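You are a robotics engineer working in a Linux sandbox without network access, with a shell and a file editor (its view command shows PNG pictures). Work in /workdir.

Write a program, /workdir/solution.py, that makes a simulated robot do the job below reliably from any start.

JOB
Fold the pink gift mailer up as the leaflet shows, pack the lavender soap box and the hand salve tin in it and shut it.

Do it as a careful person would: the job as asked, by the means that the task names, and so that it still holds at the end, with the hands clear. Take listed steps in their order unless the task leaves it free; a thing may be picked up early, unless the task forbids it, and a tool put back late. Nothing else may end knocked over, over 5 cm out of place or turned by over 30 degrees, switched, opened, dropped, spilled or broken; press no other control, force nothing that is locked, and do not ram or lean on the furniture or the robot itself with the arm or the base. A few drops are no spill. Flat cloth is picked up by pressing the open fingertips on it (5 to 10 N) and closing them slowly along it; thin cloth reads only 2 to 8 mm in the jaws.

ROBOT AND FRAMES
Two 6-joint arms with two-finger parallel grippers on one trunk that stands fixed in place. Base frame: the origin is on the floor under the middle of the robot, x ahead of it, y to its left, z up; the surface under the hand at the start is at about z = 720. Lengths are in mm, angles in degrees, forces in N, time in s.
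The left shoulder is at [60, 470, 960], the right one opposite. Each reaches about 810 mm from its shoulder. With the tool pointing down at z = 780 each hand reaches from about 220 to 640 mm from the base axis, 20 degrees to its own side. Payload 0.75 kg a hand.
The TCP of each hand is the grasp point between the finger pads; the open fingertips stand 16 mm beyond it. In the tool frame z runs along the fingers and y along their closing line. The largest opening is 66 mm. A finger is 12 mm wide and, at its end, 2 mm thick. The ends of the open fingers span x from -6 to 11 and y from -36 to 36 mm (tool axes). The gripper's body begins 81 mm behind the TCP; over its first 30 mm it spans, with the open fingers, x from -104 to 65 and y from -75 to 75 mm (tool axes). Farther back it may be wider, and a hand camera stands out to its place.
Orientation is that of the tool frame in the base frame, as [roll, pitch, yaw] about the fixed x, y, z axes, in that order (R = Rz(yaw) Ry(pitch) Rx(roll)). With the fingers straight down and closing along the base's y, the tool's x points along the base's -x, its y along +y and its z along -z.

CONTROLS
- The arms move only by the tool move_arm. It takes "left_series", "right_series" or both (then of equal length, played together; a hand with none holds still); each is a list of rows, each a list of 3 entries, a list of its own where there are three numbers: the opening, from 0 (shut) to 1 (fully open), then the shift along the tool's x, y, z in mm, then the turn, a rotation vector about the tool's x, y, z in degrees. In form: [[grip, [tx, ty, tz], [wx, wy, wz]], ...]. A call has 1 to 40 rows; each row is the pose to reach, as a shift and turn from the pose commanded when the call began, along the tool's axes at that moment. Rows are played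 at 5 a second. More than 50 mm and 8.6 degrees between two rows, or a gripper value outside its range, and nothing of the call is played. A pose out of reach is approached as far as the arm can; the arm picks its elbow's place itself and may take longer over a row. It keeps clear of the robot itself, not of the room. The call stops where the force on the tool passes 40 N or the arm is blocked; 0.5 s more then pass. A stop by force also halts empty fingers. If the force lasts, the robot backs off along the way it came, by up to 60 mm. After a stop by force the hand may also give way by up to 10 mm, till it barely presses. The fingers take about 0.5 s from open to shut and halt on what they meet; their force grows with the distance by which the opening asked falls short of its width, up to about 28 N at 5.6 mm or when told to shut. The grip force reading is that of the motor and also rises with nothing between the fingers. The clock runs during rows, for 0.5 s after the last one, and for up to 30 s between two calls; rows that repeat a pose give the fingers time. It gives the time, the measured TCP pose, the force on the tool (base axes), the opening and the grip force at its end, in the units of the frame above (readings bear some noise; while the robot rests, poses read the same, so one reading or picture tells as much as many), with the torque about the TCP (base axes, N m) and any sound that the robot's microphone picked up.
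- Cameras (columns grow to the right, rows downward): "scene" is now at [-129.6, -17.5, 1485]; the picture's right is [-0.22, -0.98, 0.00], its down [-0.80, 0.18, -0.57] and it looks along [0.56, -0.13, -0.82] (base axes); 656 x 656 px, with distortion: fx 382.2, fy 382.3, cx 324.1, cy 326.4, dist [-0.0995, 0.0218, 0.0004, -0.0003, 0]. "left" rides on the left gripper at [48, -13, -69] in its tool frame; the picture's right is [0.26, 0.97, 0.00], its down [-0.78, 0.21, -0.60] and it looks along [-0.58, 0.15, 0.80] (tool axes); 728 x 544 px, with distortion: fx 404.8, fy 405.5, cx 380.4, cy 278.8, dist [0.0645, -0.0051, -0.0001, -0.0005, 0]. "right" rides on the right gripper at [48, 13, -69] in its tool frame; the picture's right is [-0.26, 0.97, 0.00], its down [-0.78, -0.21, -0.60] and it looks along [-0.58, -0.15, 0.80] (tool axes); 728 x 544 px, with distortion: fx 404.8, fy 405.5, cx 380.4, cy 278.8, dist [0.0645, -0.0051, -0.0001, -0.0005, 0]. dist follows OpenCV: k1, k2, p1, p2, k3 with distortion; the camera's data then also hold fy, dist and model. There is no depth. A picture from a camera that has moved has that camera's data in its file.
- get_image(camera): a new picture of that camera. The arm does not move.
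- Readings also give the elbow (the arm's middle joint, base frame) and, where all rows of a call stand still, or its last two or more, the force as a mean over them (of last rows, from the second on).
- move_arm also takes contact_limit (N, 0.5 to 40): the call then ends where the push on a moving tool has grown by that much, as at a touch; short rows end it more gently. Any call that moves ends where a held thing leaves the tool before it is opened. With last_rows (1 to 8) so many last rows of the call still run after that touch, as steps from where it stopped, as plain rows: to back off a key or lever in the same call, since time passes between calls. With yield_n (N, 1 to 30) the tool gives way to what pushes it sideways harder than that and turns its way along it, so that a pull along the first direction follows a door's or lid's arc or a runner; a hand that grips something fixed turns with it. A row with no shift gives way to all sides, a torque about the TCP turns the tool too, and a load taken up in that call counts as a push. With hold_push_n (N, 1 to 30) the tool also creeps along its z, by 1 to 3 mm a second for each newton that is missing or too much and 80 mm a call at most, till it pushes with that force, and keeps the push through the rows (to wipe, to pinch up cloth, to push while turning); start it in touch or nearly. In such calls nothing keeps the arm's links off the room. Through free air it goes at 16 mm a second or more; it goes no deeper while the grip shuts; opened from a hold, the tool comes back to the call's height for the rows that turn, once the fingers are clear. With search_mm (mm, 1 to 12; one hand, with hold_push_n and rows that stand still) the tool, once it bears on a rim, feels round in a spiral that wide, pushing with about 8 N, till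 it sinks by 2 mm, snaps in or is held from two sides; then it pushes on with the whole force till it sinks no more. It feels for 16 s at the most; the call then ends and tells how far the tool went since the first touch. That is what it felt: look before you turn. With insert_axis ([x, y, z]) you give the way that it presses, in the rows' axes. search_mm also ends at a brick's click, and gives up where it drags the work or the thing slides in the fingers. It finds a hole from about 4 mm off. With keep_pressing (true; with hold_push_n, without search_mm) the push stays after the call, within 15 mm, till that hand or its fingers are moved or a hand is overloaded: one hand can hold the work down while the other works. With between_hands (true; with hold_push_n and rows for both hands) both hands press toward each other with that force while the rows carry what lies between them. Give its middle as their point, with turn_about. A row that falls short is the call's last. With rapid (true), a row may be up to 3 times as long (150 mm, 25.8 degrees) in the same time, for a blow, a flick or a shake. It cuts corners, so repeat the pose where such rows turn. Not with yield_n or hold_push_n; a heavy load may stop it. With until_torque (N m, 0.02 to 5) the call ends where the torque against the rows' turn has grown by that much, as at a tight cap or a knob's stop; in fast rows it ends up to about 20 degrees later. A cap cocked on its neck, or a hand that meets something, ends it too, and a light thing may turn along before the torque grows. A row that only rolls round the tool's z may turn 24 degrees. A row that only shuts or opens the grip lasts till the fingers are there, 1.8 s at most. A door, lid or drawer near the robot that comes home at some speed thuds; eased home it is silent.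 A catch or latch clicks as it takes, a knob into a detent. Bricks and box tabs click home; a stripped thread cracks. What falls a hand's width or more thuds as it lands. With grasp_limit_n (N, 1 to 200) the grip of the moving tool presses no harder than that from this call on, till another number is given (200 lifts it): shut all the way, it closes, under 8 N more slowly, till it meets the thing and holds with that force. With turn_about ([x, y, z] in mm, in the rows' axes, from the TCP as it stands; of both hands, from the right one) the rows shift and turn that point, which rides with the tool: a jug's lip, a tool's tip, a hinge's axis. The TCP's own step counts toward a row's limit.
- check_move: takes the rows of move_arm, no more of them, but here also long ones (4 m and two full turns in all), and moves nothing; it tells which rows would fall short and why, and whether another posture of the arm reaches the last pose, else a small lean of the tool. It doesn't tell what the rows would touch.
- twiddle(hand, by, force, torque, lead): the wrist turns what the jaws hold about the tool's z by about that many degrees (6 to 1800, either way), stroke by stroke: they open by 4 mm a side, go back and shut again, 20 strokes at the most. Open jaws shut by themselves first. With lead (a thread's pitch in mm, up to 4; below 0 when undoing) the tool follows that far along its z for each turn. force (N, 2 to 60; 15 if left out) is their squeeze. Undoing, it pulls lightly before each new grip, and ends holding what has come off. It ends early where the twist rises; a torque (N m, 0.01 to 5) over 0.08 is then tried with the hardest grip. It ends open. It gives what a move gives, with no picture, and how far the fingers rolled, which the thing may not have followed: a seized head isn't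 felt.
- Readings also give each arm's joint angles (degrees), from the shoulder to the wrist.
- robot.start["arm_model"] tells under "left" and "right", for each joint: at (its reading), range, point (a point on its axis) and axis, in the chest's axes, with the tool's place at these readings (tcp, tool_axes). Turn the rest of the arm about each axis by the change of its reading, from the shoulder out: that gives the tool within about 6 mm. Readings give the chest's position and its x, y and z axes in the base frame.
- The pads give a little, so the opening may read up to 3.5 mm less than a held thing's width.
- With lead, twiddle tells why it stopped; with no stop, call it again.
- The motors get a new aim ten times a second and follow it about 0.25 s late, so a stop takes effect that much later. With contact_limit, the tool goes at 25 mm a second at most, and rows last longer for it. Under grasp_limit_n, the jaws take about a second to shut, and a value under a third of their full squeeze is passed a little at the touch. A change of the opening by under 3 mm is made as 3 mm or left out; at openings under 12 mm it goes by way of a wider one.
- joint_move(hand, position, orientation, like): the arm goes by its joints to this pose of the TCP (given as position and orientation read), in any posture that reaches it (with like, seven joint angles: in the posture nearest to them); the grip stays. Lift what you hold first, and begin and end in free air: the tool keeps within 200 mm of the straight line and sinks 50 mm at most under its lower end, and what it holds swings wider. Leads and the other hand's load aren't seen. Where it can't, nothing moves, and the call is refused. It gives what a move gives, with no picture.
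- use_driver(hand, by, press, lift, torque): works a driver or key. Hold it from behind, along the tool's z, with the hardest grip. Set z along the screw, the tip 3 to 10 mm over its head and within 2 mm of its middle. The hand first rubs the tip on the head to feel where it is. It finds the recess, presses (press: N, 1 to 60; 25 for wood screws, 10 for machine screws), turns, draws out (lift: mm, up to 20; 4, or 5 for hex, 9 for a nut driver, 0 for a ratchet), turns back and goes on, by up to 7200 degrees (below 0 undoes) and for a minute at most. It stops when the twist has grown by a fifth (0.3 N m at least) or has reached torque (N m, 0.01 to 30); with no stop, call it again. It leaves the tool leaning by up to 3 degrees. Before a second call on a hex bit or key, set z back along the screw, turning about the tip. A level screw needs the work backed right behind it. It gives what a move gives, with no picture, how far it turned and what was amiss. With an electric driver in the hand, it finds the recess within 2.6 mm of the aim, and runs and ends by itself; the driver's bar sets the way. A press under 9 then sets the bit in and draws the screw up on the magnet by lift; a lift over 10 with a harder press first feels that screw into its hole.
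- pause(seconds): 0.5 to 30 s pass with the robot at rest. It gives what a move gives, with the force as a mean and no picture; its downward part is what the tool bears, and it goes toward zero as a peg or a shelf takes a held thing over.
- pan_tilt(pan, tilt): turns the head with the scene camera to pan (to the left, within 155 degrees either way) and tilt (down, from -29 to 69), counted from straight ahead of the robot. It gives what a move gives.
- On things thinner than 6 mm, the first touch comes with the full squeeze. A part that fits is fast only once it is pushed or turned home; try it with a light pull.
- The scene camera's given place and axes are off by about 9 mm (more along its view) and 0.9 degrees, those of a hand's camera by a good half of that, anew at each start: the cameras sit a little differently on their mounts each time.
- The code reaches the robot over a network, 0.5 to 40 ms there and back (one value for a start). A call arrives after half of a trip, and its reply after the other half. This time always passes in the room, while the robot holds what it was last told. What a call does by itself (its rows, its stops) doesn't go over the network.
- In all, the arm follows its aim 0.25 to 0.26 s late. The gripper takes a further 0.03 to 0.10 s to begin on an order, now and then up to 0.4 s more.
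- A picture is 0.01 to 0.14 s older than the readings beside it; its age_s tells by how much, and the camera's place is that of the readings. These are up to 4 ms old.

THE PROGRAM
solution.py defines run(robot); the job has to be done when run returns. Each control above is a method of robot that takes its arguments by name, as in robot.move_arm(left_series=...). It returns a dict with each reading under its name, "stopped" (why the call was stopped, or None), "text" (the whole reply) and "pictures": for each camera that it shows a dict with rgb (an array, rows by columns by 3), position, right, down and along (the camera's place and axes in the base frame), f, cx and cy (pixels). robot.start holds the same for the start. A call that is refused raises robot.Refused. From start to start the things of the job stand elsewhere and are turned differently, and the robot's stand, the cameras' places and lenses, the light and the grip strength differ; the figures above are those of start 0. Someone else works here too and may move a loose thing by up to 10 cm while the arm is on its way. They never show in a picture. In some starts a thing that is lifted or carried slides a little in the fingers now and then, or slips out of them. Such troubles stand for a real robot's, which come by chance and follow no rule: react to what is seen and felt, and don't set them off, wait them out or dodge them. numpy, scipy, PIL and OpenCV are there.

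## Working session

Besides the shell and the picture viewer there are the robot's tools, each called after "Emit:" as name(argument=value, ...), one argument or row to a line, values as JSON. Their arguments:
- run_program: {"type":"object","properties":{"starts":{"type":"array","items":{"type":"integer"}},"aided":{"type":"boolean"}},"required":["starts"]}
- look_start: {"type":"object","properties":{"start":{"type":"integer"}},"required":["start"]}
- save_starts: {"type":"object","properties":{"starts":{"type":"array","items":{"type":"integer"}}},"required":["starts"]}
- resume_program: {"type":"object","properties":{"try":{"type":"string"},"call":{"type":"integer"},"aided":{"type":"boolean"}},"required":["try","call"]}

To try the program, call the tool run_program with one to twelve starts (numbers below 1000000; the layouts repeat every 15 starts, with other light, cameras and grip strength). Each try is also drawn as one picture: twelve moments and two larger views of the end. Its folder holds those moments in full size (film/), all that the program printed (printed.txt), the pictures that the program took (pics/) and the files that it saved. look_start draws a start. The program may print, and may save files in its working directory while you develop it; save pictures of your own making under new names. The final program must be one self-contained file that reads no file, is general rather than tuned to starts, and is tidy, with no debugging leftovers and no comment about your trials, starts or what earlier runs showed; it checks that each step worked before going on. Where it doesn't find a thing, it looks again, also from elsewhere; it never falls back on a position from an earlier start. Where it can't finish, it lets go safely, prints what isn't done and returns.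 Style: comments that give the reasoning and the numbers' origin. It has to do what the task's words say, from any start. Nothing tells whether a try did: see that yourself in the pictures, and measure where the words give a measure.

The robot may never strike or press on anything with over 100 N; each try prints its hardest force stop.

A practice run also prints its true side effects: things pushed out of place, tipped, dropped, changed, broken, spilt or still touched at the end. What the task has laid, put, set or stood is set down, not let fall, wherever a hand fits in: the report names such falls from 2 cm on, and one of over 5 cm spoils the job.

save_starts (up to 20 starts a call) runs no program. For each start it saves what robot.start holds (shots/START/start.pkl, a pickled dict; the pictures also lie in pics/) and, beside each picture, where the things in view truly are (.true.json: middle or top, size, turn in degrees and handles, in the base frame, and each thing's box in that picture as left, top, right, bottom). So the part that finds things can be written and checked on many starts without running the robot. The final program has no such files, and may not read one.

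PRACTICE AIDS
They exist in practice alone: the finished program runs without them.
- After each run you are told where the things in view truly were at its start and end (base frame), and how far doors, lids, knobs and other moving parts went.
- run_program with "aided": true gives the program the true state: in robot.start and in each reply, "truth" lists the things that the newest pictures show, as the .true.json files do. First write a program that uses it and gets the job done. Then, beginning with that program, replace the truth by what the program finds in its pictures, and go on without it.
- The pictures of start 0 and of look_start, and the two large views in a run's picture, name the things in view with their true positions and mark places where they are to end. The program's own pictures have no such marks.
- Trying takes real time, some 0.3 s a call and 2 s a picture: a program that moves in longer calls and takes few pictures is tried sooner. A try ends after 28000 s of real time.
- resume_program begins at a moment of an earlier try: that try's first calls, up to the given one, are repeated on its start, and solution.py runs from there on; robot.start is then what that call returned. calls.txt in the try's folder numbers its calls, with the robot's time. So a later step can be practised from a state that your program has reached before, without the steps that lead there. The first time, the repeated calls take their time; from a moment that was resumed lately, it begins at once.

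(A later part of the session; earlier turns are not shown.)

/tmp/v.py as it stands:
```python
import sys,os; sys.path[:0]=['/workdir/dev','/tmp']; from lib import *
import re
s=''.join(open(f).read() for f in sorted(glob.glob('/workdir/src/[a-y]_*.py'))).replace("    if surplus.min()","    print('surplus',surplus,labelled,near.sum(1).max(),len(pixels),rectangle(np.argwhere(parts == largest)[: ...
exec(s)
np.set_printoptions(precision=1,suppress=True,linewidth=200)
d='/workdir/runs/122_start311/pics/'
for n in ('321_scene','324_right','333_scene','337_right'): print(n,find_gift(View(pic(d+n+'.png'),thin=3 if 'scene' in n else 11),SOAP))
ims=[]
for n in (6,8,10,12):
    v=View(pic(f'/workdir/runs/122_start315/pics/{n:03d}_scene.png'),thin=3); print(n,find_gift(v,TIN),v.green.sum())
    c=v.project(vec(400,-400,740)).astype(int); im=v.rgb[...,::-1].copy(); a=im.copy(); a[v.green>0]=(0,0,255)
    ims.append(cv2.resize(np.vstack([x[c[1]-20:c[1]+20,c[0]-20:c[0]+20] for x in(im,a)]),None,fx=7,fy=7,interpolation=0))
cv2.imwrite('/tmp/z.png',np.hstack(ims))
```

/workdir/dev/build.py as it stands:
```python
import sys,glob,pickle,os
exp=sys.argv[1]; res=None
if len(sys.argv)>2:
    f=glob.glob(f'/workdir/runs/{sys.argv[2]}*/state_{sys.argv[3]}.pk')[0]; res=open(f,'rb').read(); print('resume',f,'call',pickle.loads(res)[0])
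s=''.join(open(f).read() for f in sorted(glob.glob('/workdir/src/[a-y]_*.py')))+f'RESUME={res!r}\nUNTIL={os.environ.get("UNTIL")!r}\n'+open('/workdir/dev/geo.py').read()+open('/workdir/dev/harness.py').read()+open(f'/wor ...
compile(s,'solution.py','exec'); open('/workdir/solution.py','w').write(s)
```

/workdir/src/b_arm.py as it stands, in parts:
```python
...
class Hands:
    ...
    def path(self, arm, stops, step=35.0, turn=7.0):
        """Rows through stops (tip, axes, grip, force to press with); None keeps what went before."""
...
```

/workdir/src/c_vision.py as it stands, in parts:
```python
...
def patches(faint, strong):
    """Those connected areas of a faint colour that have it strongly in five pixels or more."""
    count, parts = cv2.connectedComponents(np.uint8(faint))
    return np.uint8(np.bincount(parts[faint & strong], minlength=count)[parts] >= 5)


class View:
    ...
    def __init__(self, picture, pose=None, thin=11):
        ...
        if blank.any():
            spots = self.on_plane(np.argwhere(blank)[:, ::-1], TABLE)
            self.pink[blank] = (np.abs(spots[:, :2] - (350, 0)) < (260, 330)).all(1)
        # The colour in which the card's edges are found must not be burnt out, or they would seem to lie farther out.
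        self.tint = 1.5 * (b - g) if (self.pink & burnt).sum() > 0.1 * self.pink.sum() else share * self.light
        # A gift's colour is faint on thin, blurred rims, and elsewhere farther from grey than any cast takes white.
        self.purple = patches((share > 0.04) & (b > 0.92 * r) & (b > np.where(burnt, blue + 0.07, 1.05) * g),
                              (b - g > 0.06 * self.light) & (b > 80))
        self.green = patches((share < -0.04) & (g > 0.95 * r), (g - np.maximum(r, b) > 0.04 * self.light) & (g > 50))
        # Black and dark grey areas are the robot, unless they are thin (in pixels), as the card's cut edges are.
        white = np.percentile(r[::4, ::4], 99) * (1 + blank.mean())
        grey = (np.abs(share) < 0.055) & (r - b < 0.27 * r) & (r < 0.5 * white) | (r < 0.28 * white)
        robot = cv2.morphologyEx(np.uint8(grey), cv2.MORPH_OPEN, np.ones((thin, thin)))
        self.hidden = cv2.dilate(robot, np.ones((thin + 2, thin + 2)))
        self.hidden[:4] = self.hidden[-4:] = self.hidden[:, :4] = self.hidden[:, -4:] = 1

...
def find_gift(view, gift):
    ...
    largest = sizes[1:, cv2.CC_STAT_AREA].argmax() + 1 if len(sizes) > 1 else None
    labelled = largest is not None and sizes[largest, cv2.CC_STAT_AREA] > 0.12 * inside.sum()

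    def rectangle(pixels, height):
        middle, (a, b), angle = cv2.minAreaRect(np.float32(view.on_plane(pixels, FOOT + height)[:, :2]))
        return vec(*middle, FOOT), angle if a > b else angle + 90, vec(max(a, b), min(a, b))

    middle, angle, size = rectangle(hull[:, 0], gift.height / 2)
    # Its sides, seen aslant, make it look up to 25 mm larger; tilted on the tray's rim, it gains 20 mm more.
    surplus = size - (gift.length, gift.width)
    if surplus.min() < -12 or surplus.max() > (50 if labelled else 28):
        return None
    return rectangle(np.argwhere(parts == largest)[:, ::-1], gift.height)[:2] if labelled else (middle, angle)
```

```bash
cd /workdir && cat > /tmp/e.py <<'EOF'
import sys; sys.path.insert(0,'dev'); from ed import sub
sub('c_vision.py','''tilted on the tray's rim, it gains 20 mm more.''','''tilted on the tray's rim, much more.''')
sub('c_vision.py','''(50 if labelled else 28)''','''(70 if labelled else 28)''')
sub('c_vision.py','''        self.green = patches((share < -0.04) & (g > 0.95 * r), (g - np.maximum(r, b) > 0.04 * self.light) & (g > 50))
''','''        self.green = patches((share < -0.04) & (g > 0.95 * r) & ~burnt,
                             (g - np.maximum(r, b) > 0.04 * self.light) & (g > 50))
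''')
EOF
python3 /tmp/e.py; python3 /tmp/v.py | grep -v surplus; python3 -c "
import cv2,numpy as np
ims=[]
for n in (191,192,196,218,233,270,272,278,286,291,293,299):
    im=cv2.imread(f'runs/122_start314/pics/{n}_scene.png')[225:385,200:400]
    im=cv2.resize(im,None,fx=2.4,fy=2.4,interpolation=cv2.INTER_CUBIC); cv2.putText(im,str(n),(5,25),0,.8,(255,255,255),2); ims.append(im)
cv2.imwrite('/tmp/z.png',np.vstack([np.hstack(ims[i:i+4]) for i in (0,4,8)]))"; grep -n get_image runs/122_start314/calls.txt | sed -n 33,46p | tr '\n' ';'
```

```text
321_scene (array([ 303.4, -369.3,  723. ]), 95.85136413574219)
324_right (array([ 305., -394.,  723.]), 95.17398595809937)
333_scene (array([ 343.2, -280.9,  723. ]), 141.9465560913086)
337_right (array([ 360.1, -307. ,  723. ]), 137.78471755981445)
6 (array([ 408. , -396.7,  723. ]), 125.84284210205078) 209
8 (array([ 409.9, -396.6,  723. ]), 53.719852447509766) 1026
10 (array([ 404.8, -401.3,  723. ]), 79.43921661376953) 778
12 (array([ 406.6, -392.6,  723. ]), 134.45179748535156) 226
157:157 343.1 s get_image;163:163 354.7 s get_image;164:164 355.0 s get_image;168:168 363.7 s get_image;188:188 417.2 s get_image;202:202 453.4 s get_image;237:237 519.6 s get_image;239:239 523.0 s get_image;245:245 531.2 s get_image;253:253 549.6 s get_image;258:258 563.0 s get_image;260:260 566.6 s get_image;266:266 574.0 s get_image;273:273 589.7 s get_image;
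```

View /tmp/z.png

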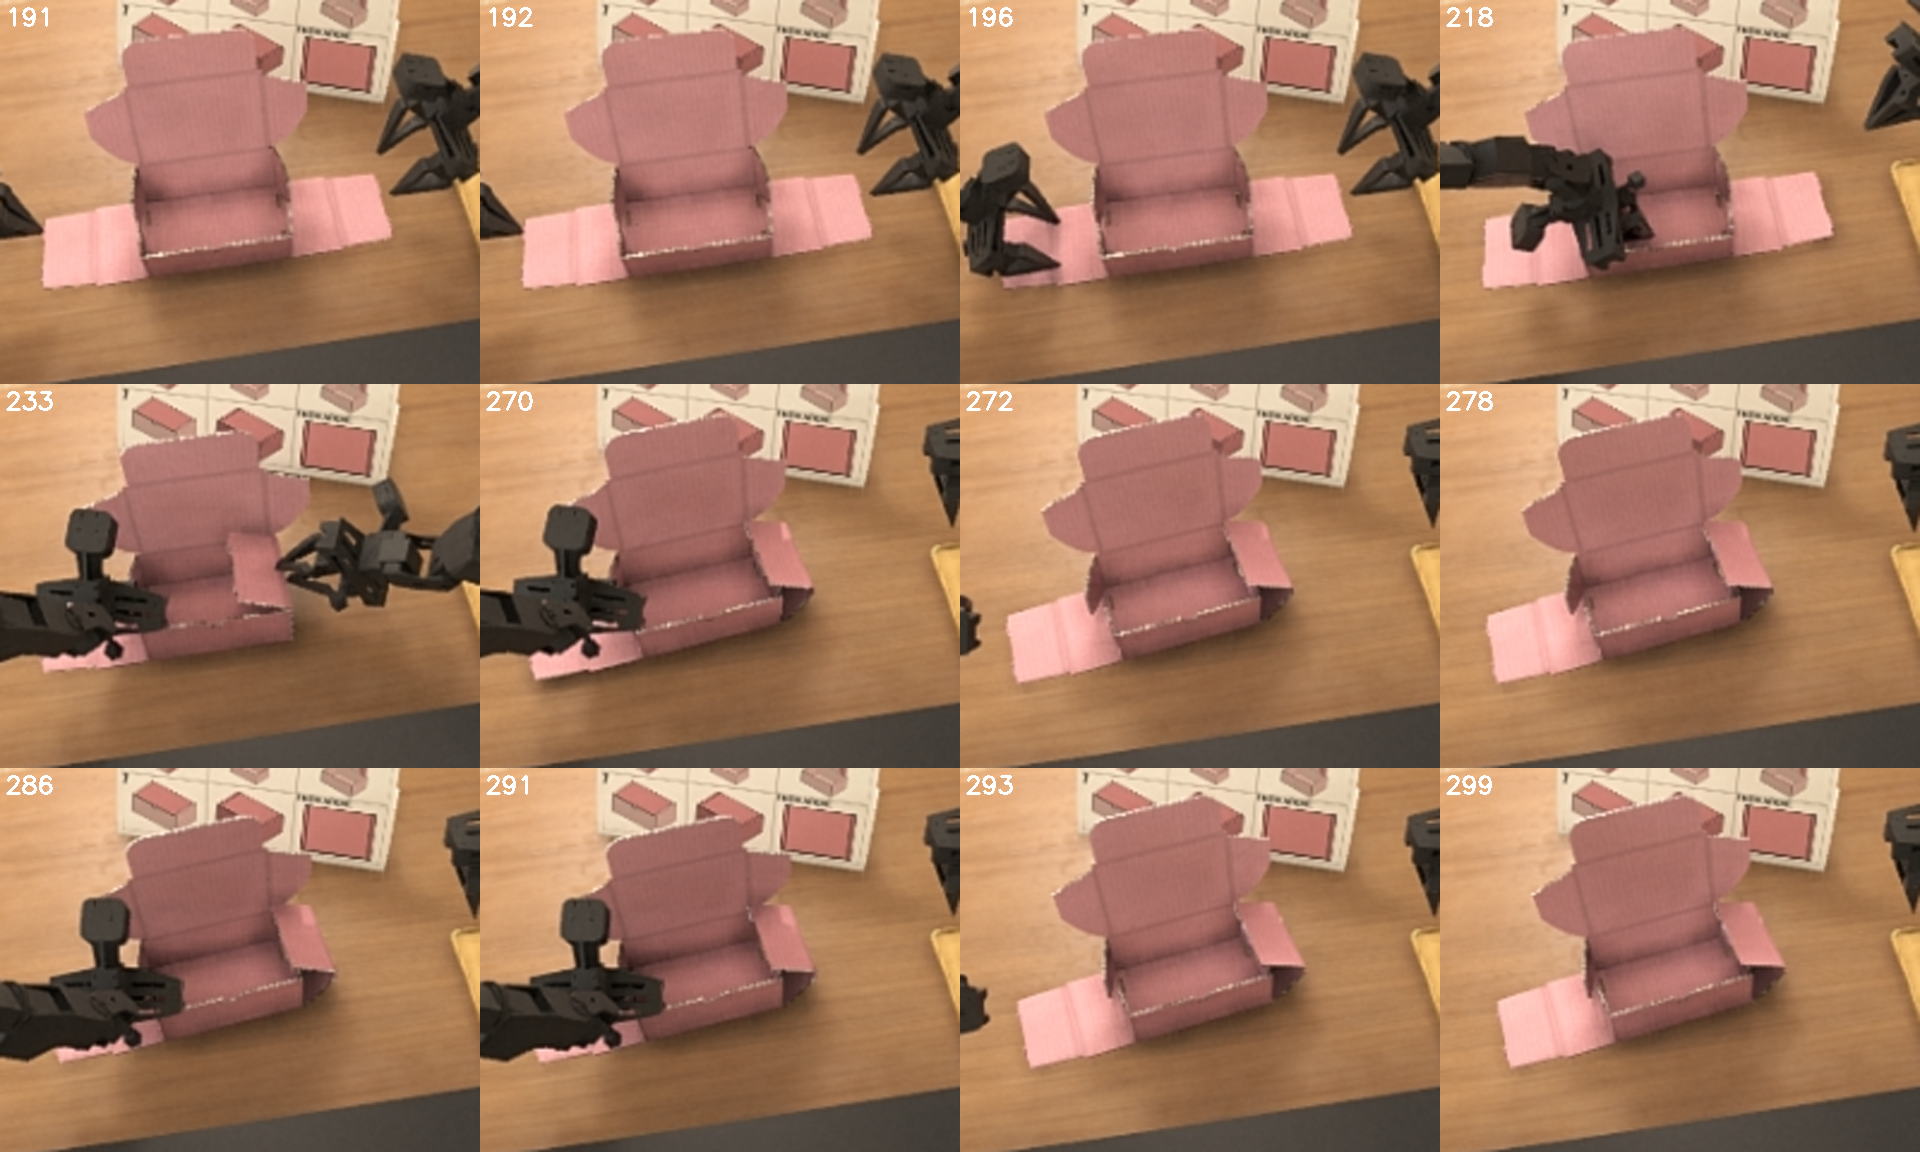

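```bash
cd /workdir && python3 dev/build.py e40
```

```text
(no output)
```

Emit:
run_program(
  starts=[314,315,254,311],
  aided=true,
)

```text
start 314: the program ran to its end; ended at 834 s after 364 calls; force stops 0; side effects: none; picture: runs/126_start314/film.png
truly, at the start (base frame, mm): pink gift mailer middle [345.0, -11.0, 721.0], turned -117.0 degrees; lavender soap box middle [314.0, -383.0, 733.0], turned -86.0 degrees; pink gift mailer inside top [349.0, -12.0, 723.0], turned -117.0 degrees; hand salve tin middle [407.0, -383.0, 732.0], turned -90.0 degrees; pink gift mailer front wall middle [265.0, 31.0, 721.0], turned to 0.0 degrees (shut 90.0, open 0.0); pink gift mailer right front ear middle [213.0, -73.0, 721.0], turned to -0.0 degrees (shut 90.0, open 0.0); pink gift mailer right outer wall middle [288.0, -122.0, 721.0], turned to -0.0 degrees (shut 90.0, open 0.0); pink gift mailer back wall middle [426.0, -52.0, 721.0], turned to -0.0 degrees (shut 90.0, open 0.0); pink gift mailer right wall top middle [272.0, -153.0, 721.0], turned to 0.0 degrees (shut 90.0, open 0.0); pink gift mailer left front ear middle [319.0, 134.0, 721.0], turned to -0.0 degrees (shut 90.0, open 0.0); pink gift mailer left outer wall middle [402.0, 101.0, 721.0], turned to -0.0 degrees (shut 90.0, open 0.0); pink gift mailer right back ear middle [371.0, -155.0, 721.0], turned to 0.0 degrees (shut 90.0, open 0.0); pink gift mailer right inner wall middle [256.0, -183.0, 721.0], turned to 0.0 degrees (shut 90.0, open 0.0); pink gift mailer left wall top middle [418.0, 132.0, 721.0], turned to 0.0 degrees (shut 90.0, open 0.0); pink gift mailer left back ear middle [478.0, 52.0, 721.0], turned to 0.0 degrees (shut 90.0, open 0.0); bamboo gift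 tray middle [359.0, -383.0, 725.0], turned -90.0 degrees
truly, at the end (base frame, mm): pink gift mailer middle [396.0, -21.0, 721.0], turned -91.0 degrees; pink gift mailer inside top [400.0, -21.0, 723.0], turned -91.0 degrees; bamboo gift tray middle [359.0, -383.0, 725.0], turned -90.0 degrees; pink gift mailer right wall top middle [395.0, -111.0, 785.0], turned to 86.2 degrees (shut 90.0, open 0.0); pink gift mailer right front ear middle [362.0, -110.0, 752.0], turned to 89.5 degrees (shut 90.0, open 0.0); pink gift mailer right outer wall middle [395.0, -114.0, 753.0], turned to 89.6 degrees (shut 90.0, open 0.0); pink gift mailer right lid wing middle [395.0, -102.0, 760.0], turned to 90.4 degrees (shut 90.0, open 0.0); pink gift mailer right inner wall middle [395.0, -107.0, 754.0], turned to 93.1 degrees (shut 90.0, open 0.0); pink gift mailer left wall top middle [398.0, 70.0, 785.0], turned to 86.7 degrees (shut 90.0, open 0.0); pink gift mailer right back ear middle [427.0, -111.0, 751.0], turned to 89.5 degrees (shut 90.0, open 0.0); pink gift mailer left front ear middle [365.0, 70.0, 752.0], turned to 89.5 degrees (shut 90.0, open 0.0); pink gift mailer left outer wall middle [398.0, 73.0, 753.0], turned to 89.6 degrees (shut 90.0, open 0.0); pink gift mailer left lid wing middle [398.0, 61.0, 760.0], turned to 90.9 degrees (shut 90.0, open 0.0); pink gift mailer left inner wall middle [398.0, 66.0, 754.0], turned to 92.6 degrees (shut 90.0, open 0.0); pink gift mailer left back ear middle [430.0, 69.0, 751.0], turned to 89.5 degrees (shut 90.0, open 0.0); pink gift mailer lid middle [397.0, -21.0, 784.0], turned to 89.5 degrees (shut 90.0, open 0.0)
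truly, parts that move: pink gift mailer front wall turns from 90 (shut) to 0 (open) degrees: 0 at the start, 0 to 148.7 on the way, 89.2 at the end; pink gift mailer right front ear turns from 90 (shut) to 0 (open) degrees: -0 at the start, -28.9 to 163.7 on the way, 89.5 at the end; pink gift mailer right outer wall turns from 90 (shut) to 0 (open) degrees: -0 at the start, -0 to 90.4 on the way, 89.6 at the end; pink gift mailer back wall turns from 90 (shut) to 0 (open) degrees: -0 at the start, -0 to 142.3 on the way, 91.2 at the end; pink gift mailer right wall top turns from 90 (shut) to 0 (open) degrees: 0 at the start, -1.2 to 99.1 on the way, 86.2 at the end; pink gift mailer left front ear turns from 90 (shut) to 0 (open) degrees: -0 at the start, -28.9 to 168.1 on the way, 89.5 at the end; pink gift mailer left outer wall turns from 90 (shut) to 0 (open) degrees: -0 at the start, -3.8 to 90.4 on the way, 89.6 at the end; pink gift mailer right back ear turns from 90 (shut) to 0 (open) degrees: 0 at the start, -46.6 to 156.2 on the way, 89.5 at the end

start 315: the program ran to its end; ended at 830 s after 363 calls; force stops 0; side effects: none; picture: runs/126_start315/film.png
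truly, at the start (base frame, mm): pink gift mailer middle [312.0, -7.0, 721.0], turned -114.0 degrees; lavender soap box middle [301.0, -417.0, 733.0], turned -76.0 degrees; pink gift mailer inside top [316.0, -9.0, 723.0], turned -114.0 degrees; hand salve tin middle [393.0, -401.0, 732.0], turned -80.0 degrees; pink gift mailer right outer wall middle [262.0, -122.0, 721.0], turned to -0.0 degrees (shut 90.0, open 0.0); pink gift mailer front wall middle [229.0, 29.0, 721.0], turned to 0.0 degrees (shut 90.0, open 0.0); pink gift mailer right wall top middle [248.0, -154.0, 721.0], turned to 0.0 degrees (shut 90.0, open 0.0); pink gift mailer back wall middle [395.0, -43.0, 721.0], turned to -0.0 degrees (shut 90.0, open 0.0); pink gift mailer right back ear middle [347.0, -149.0, 721.0], turned to 0.0 degrees (shut 90.0, open 0.0); pink gift mailer right inner wall middle [234.0, -185.0, 721.0], turned to 0.0 degrees (shut 90.0, open 0.0); pink gift mailer left outer wall middle [362.0, 107.0, 721.0], turned to -0.0 degrees (shut 90.0, open 0.0); pink gift mailer left front ear middle [276.0, 135.0, 721.0], turned to -0.0 degrees (shut 90.0, open 0.0); pink gift mailer left back ear middle [440.0, 64.0, 721.0], turned to 0.0 degrees (shut 90.0, open 0.0); pink gift mailer right lid wing middle [435.0, -176.0, 721.0], turned to 0.0 degrees (shut 90.0, open 0.0); pink gift mailer lid middle [476.0, -79.0, 721.0], turned to -0.0 degrees (shut 90.0, open 0.0); bamboo gift tray middle [346.0, -409.0, 725.0], turned -80.0 degrees
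truly, at the end (base frame, mm): pink gift mailer middle [391.0, -3.0, 721.0], turned -89.0 degrees; pink gift mailer inside top [395.0, -3.0, 723.0], turned -89.0 degrees; bamboo gift tray middle [346.0, -409.0, 725.0], turned -80.0 degrees; pink gift mailer right wall top middle [393.0, -94.0, 785.0], turned to 82.4 degrees (shut 90.0, open 0.0); pink gift mailer left wall top middle [388.0, 87.0, 785.0], turned to 88.4 degrees (shut 90.0, open 0.0); pink gift mailer right outer wall middle [393.0, -97.0, 753.0], turned to 89.6 degrees (shut 90.0, open 0.0); pink gift mailer right lid wing middle [392.0, -85.0, 762.0], turned to 91.0 degrees (shut 90.0, open 0.0); pink gift mailer right inner wall middle [393.0, -90.0, 754.0], turned to 96.9 degrees (shut 90.0, open 0.0); pink gift mailer left front ear middle [355.0, 86.0, 752.0], turned to 89.5 degrees (shut 90.0, open 0.0); pink gift mailer left outer wall middle [388.0, 90.0, 753.0], turned to 89.6 degrees (shut 90.0, open 0.0); pink gift mailer right back ear middle [425.0, -93.0, 751.0], turned to 89.5 degrees (shut 90.0, open 0.0); pink gift mailer left lid wing middle [388.0, 78.0, 762.0], turned to 90.8 degrees (shut 90.0, open 0.0); pink gift mailer left inner wall middle [389.0, 83.0, 754.0], turned to 90.9 degrees (shut 90.0, open 0.0); pink gift mailer left back ear middle [421.0, 87.0, 751.0], turned to 89.5 degrees (shut 90.0, open 0.0); pink gift mailer lid middle [391.0, -3.0, 785.0], turned to 88.1 degrees (shut 90.0, open 0.0); pink gift mailer tuck flap middle [334.0, -5.0, 758.0], turned to 91.5 degrees (shut 90.0, open 0.0)
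truly, parts that move: pink gift mailer right outer wall turns from 90 (shut) to 0 (open) degrees: -0 at the start, -0.1 to 90.2 on the way, 89.6 at the end; pink gift mailer front wall turns from 90 (shut) to 0 (open) degrees: 0 at the start, 0 to 148.9 on the way, 89.2 at the end; pink gift mailer right wall top turns from 90 (shut) to 0 (open) degrees: 0 at the start, -0.1 to 98.9 on the way, 82.4 at the end; pink gift mailer back wall turns from 90 (shut) to 0 (open) degrees: -0 at the start, -0 to 142 on the way, 91.2 at the end; pink gift mailer right back ear turns from 90 (shut) to 0 (open) degrees: 0 at the start, -45.3 to 155.2 on the way, 89.5 at the end; pink gift mailer right inner wall turns from 90 (shut) to 0 (open) degrees: 0 at the start, 0 to 104 on the way, 96.9 at the end; pink gift mailer left outer wall turns from 90 (shut) to 0 (open) degrees: -0 at the start, -6.3 to 90.4 on the way, 89.6 at the end; pink gift mailer left front ear turns from 90 (shut) to 0 (open) degrees: -0 at the start, -29.6 to 166.5 on the way, 89.5 at the end

start 254: the program ran to its end; ended at 831 s after 359 calls; force stops 0; side effects: none; picture: runs/126_start254/film.png
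truly, at the start (base frame, mm): pink gift mailer middle [345.0, -11.0, 721.0], turned -117.0 degrees; lavender soap box middle [314.0, -383.0, 733.0], turned -86.0 degrees; pink gift mailer inside top [349.0, -12.0, 723.0], turned -117.0 degrees; hand salve tin middle [407.0, -383.0, 732.0], turned -90.0 degrees; pink gift mailer back wall middle [426.0, -52.0, 721.0], turned to -0.0 degrees (shut 90.0, open 0.0); pink gift mailer front wall middle [265.0, 31.0, 721.0], turned to 0.0 degrees (shut 90.0, open 0.0); pink gift mailer left outer wall middle [402.0, 101.0, 721.0], turned to -0.0 degrees (shut 90.0, open 0.0); bamboo gift tray middle [359.0, -383.0, 725.0], turned -90.0 degrees; pink gift mailer left back ear middle [478.0, 52.0, 721.0], turned to 0.0 degrees (shut 90.0, open 0.0); pink gift mailer right outer wall middle [288.0, -122.0, 721.0], turned to -0.0 degrees (shut 90.0, open 0.0); pink gift mailer left front ear middle [319.0, 134.0, 721.0], turned to -0.0 degrees (shut 90.0, open 0.0); pink gift mailer left wall top middle [418.0, 132.0, 721.0], turned to 0.0 degrees (shut 90.0, open 0.0); pink gift mailer right back ear middle [371.0, -155.0, 721.0], turned to 0.0 degrees (shut 90.0, open 0.0); pink gift mailer right front ear middle [213.0, -73.0, 721.0], turned to -0.0 degrees (shut 90.0, open 0.0); pink gift mailer right wall top middle [272.0, -153.0, 721.0], turned to 0.0 degrees (shut 90.0, open 0.0); pink gift mailer lid middle [505.0, -93.0, 721.0], turned to -0.0 degrees (shut 90.0, open 0.0)
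truly, at the end (base frame, mm): pink gift mailer middle [394.0, -14.0, 721.0], turned -90.0 degrees; pink gift mailer inside top [398.0, -14.0, 723.0], turned -90.0 degrees; bamboo gift tray middle [359.0, -383.0, 725.0], turned -90.0 degrees; pink gift mailer right wall top middle [393.0, -104.0, 785.0], turned to 87.4 degrees (shut 90.0, open 0.0); pink gift mailer right outer wall middle [393.0, -108.0, 753.0], turned to 89.6 degrees (shut 90.0, open 0.0); pink gift mailer left wall top middle [394.0, 76.0, 785.0], turned to 88.0 degrees (shut 90.0, open 0.0); pink gift mailer right lid wing middle [394.0, -96.0, 759.0], turned to 90.4 degrees (shut 90.0, open 0.0); pink gift mailer right inner wall middle [393.0, -101.0, 754.0], turned to 91.9 degrees (shut 90.0, open 0.0); pink gift mailer right back ear middle [426.0, -105.0, 751.0], turned to 89.5 degrees (shut 90.0, open 0.0); pink gift mailer left front ear middle [361.0, 76.0, 752.0], turned to 89.5 degrees (shut 90.0, open 0.0); pink gift mailer left outer wall middle [394.0, 79.0, 753.0], turned to 89.6 degrees (shut 90.0, open 0.0); pink gift mailer left inner wall middle [394.0, 72.0, 754.0], turned to 91.4 degrees (shut 90.0, open 0.0); pink gift mailer left lid wing middle [395.0, 67.0, 759.0], turned to 91.1 degrees (shut 90.0, open 0.0); pink gift mailer left back ear middle [426.0, 76.0, 751.0], turned to 89.5 degrees (shut 90.0, open 0.0); pink gift mailer lid middle [394.0, -14.0, 782.0], turned to 91.1 degrees (shut 90.0, open 0.0); pink gift mailer front wall middle [334.0, -14.0, 753.0], turned to 89.2 degrees (shut 90.0, open 0.0)
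truly, parts that move: pink gift mailer back wall turns from 90 (shut) to 0 (open) degrees: -0 at the start, -0 to 142.6 on the way, 91.2 at the end; pink gift mailer front wall turns from 90 (shut) to 0 (open) degrees: 0 at the start, 0 to 149.5 on the way, 89.2 at the end; pink gift mailer left outer wall turns from 90 (shut) to 0 (open) degrees: -0 at the start, -4.2 to 90.4 on the way, 89.6 at the end; pink gift mailer left back ear turns from 90 (shut) to 0 (open) degrees: 0 at the start, -13.7 to 161.6 on the way, 89.5 at the end; pink gift mailer right outer wall turns from 90 (shut) to 0 (open) degrees: -0 at the start, -0.1 to 90.4 on the way, 89.6 at the end; pink gift mailer left front ear turns from 90 (shut) to 0 (open) degrees: -0 at the start, -32.1 to 165.4 on the way, 89.5 at the end; pink gift mailer left wall top turns from 90 (shut) to 0 (open) degrees: 0 at the start, -1.3 to 99 on the way, 88 at the end; pink gift mailer right back ear turns from 90 (shut) to 0 (open) degrees: 0 at the start, -45.5 to 156.1 on the way, 89.5 at the end

start 311: the program ran to its end; ended at 876 s after 388 calls; force stops 0; side effects: none; picture: runs/126_start311/film.png
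truly, at the start (base frame, mm): pink gift mailer middle [308.0, -51.0, 721.0], turned -116.0 degrees; lavender soap box middle [306.0, -375.0, 733.0], turned -84.0 degrees; pink gift mailer inside top [312.0, -52.0, 723.0], turned -116.0 degrees; hand salve tin middle [399.0, -371.0, 732.0], turned -88.0 degrees; pink gift mailer left outer wall middle [362.0, 62.0, 721.0], turned to -0.0 degrees (shut 90.0, open 0.0); pink gift mailer back wall middle [390.0, -90.0, 721.0], turned to -0.0 degrees (shut 90.0, open 0.0); pink gift mailer left back ear middle [439.0, 15.0, 721.0], turned to 0.0 degrees (shut 90.0, open 0.0); pink gift mailer left wall top middle [378.0, 93.0, 721.0], turned to 0.0 degrees (shut 90.0, open 0.0); pink gift mailer front wall middle [227.0, -11.0, 721.0], turned to 0.0 degrees (shut 90.0, open 0.0); pink gift mailer left front ear middle [278.0, 93.0, 721.0], turned to -0.0 degrees (shut 90.0, open 0.0); pink gift mailer left inner wall middle [392.0, 124.0, 721.0], turned to 0.0 degrees (shut 90.0, open 0.0); pink gift mailer lid middle [470.0, -129.0, 721.0], turned to -0.0 degrees (shut 90.0, open 0.0); pink gift mailer left lid wing middle [516.0, -34.0, 721.0], turned to 0.0 degrees (shut 90.0, open 0.0); pink gift mailer right outer wall middle [254.0, -163.0, 721.0], turned to -0.0 degrees (shut 90.0, open 0.0); pink gift mailer right back ear middle [338.0, -194.0, 721.0], turned to 0.0 degrees (shut 90.0, open 0.0); pink gift mailer right wall top middle [238.0, -195.0, 721.0], turned to 0.0 degrees (shut 90.0, open 0.0)
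truly, at the end (base frame, mm): pink gift mailer middle [390.0, -15.0, 721.0], turned -90.0 degrees; pink gift mailer inside top [394.0, -15.0, 723.0], turned -90.0 degrees; hand salve tin middle [397.0, -45.0, 731.0], turned -26.0 degrees; bamboo gift tray middle [351.0, -373.0, 725.0], turned -88.0 degrees; pink gift mailer right wall top middle [390.0, -105.0, 785.0], turned to 86.1 degrees (shut 90.0, open 0.0); pink gift mailer right front ear middle [357.0, -105.0, 752.0], turned to 89.5 degrees (shut 90.0, open 0.0); pink gift mailer right outer wall middle [390.0, -108.0, 753.0], turned to 89.6 degrees (shut 90.0, open 0.0); pink gift mailer right lid wing middle [390.0, -97.0, 760.0], turned to 90.4 degrees (shut 90.0, open 0.0); pink gift mailer right inner wall middle [390.0, -101.0, 754.0], turned to 93.3 degrees (shut 90.0, open 0.0); pink gift mailer left wall top middle [390.0, 75.0, 785.0], turned to 87.5 degrees (shut 90.0, open 0.0); pink gift mailer right back ear middle [422.0, -105.0, 751.0], turned to 89.5 degrees (shut 90.0, open 0.0); pink gift mailer left front ear middle [356.0, 75.0, 752.0], turned to 89.5 degrees (shut 90.0, open 0.0); pink gift mailer left outer wall middle [390.0, 79.0, 753.0], turned to 89.6 degrees (shut 90.0, open 0.0); pink gift mailer left lid wing middle [389.0, 67.0, 760.0], turned to 90.3 degrees (shut 90.0, open 0.0); pink gift mailer left inner wall middle [390.0, 71.0, 754.0], turned to 91.8 degrees (shut 90.0, open 0.0); pink gift mailer left back ear middle [422.0, 75.0, 751.0], turned to 89.5 degrees (shut 90.0, open 0.0)
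truly, parts that move: pink gift mailer left outer wall turns from 90 (shut) to 0 (open) degrees: -0 at the start, -6.1 to 90.4 on the way, 89.6 at the end; pink gift mailer back wall turns from 90 (shut) to 0 (open) degrees: -0 at the start, -0 to 141.4 on the way, 91.2 at the end; pink gift mailer left back ear turns from 90 (shut) to 0 (open) degrees: 0 at the start, -11.1 to 160.3 on the way, 89.5 at the end; pink gift mailer left wall top turns from 90 (shut) to 0 (open) degrees: 0 at the start, -1.3 to 99.2 on the way, 87.5 at the end; pink gift mailer front wall turns from 90 (shut) to 0 (open) degrees: 0 at the start, 0 to 148.8 on the way, 89.2 at the end; pink gift mailer left front ear turns from 90 (shut) to 0 (open) degrees: -0 at the start, -29.2 to 163.2 on the way, 89.5 at the end; pink gift mailer left inner wall turns from 90 (shut) to 0 (open) degrees: 0 at the start, 0 to 102.7 on the way, 91.8 at the end; pink gift mailer lid turns from 90 (shut) to 0 (open) degrees: -0 at the start, -5.1 to 89.6 on the way, 89.6 at the end
RETRY 311 the fingers missed the hand salve tin
```

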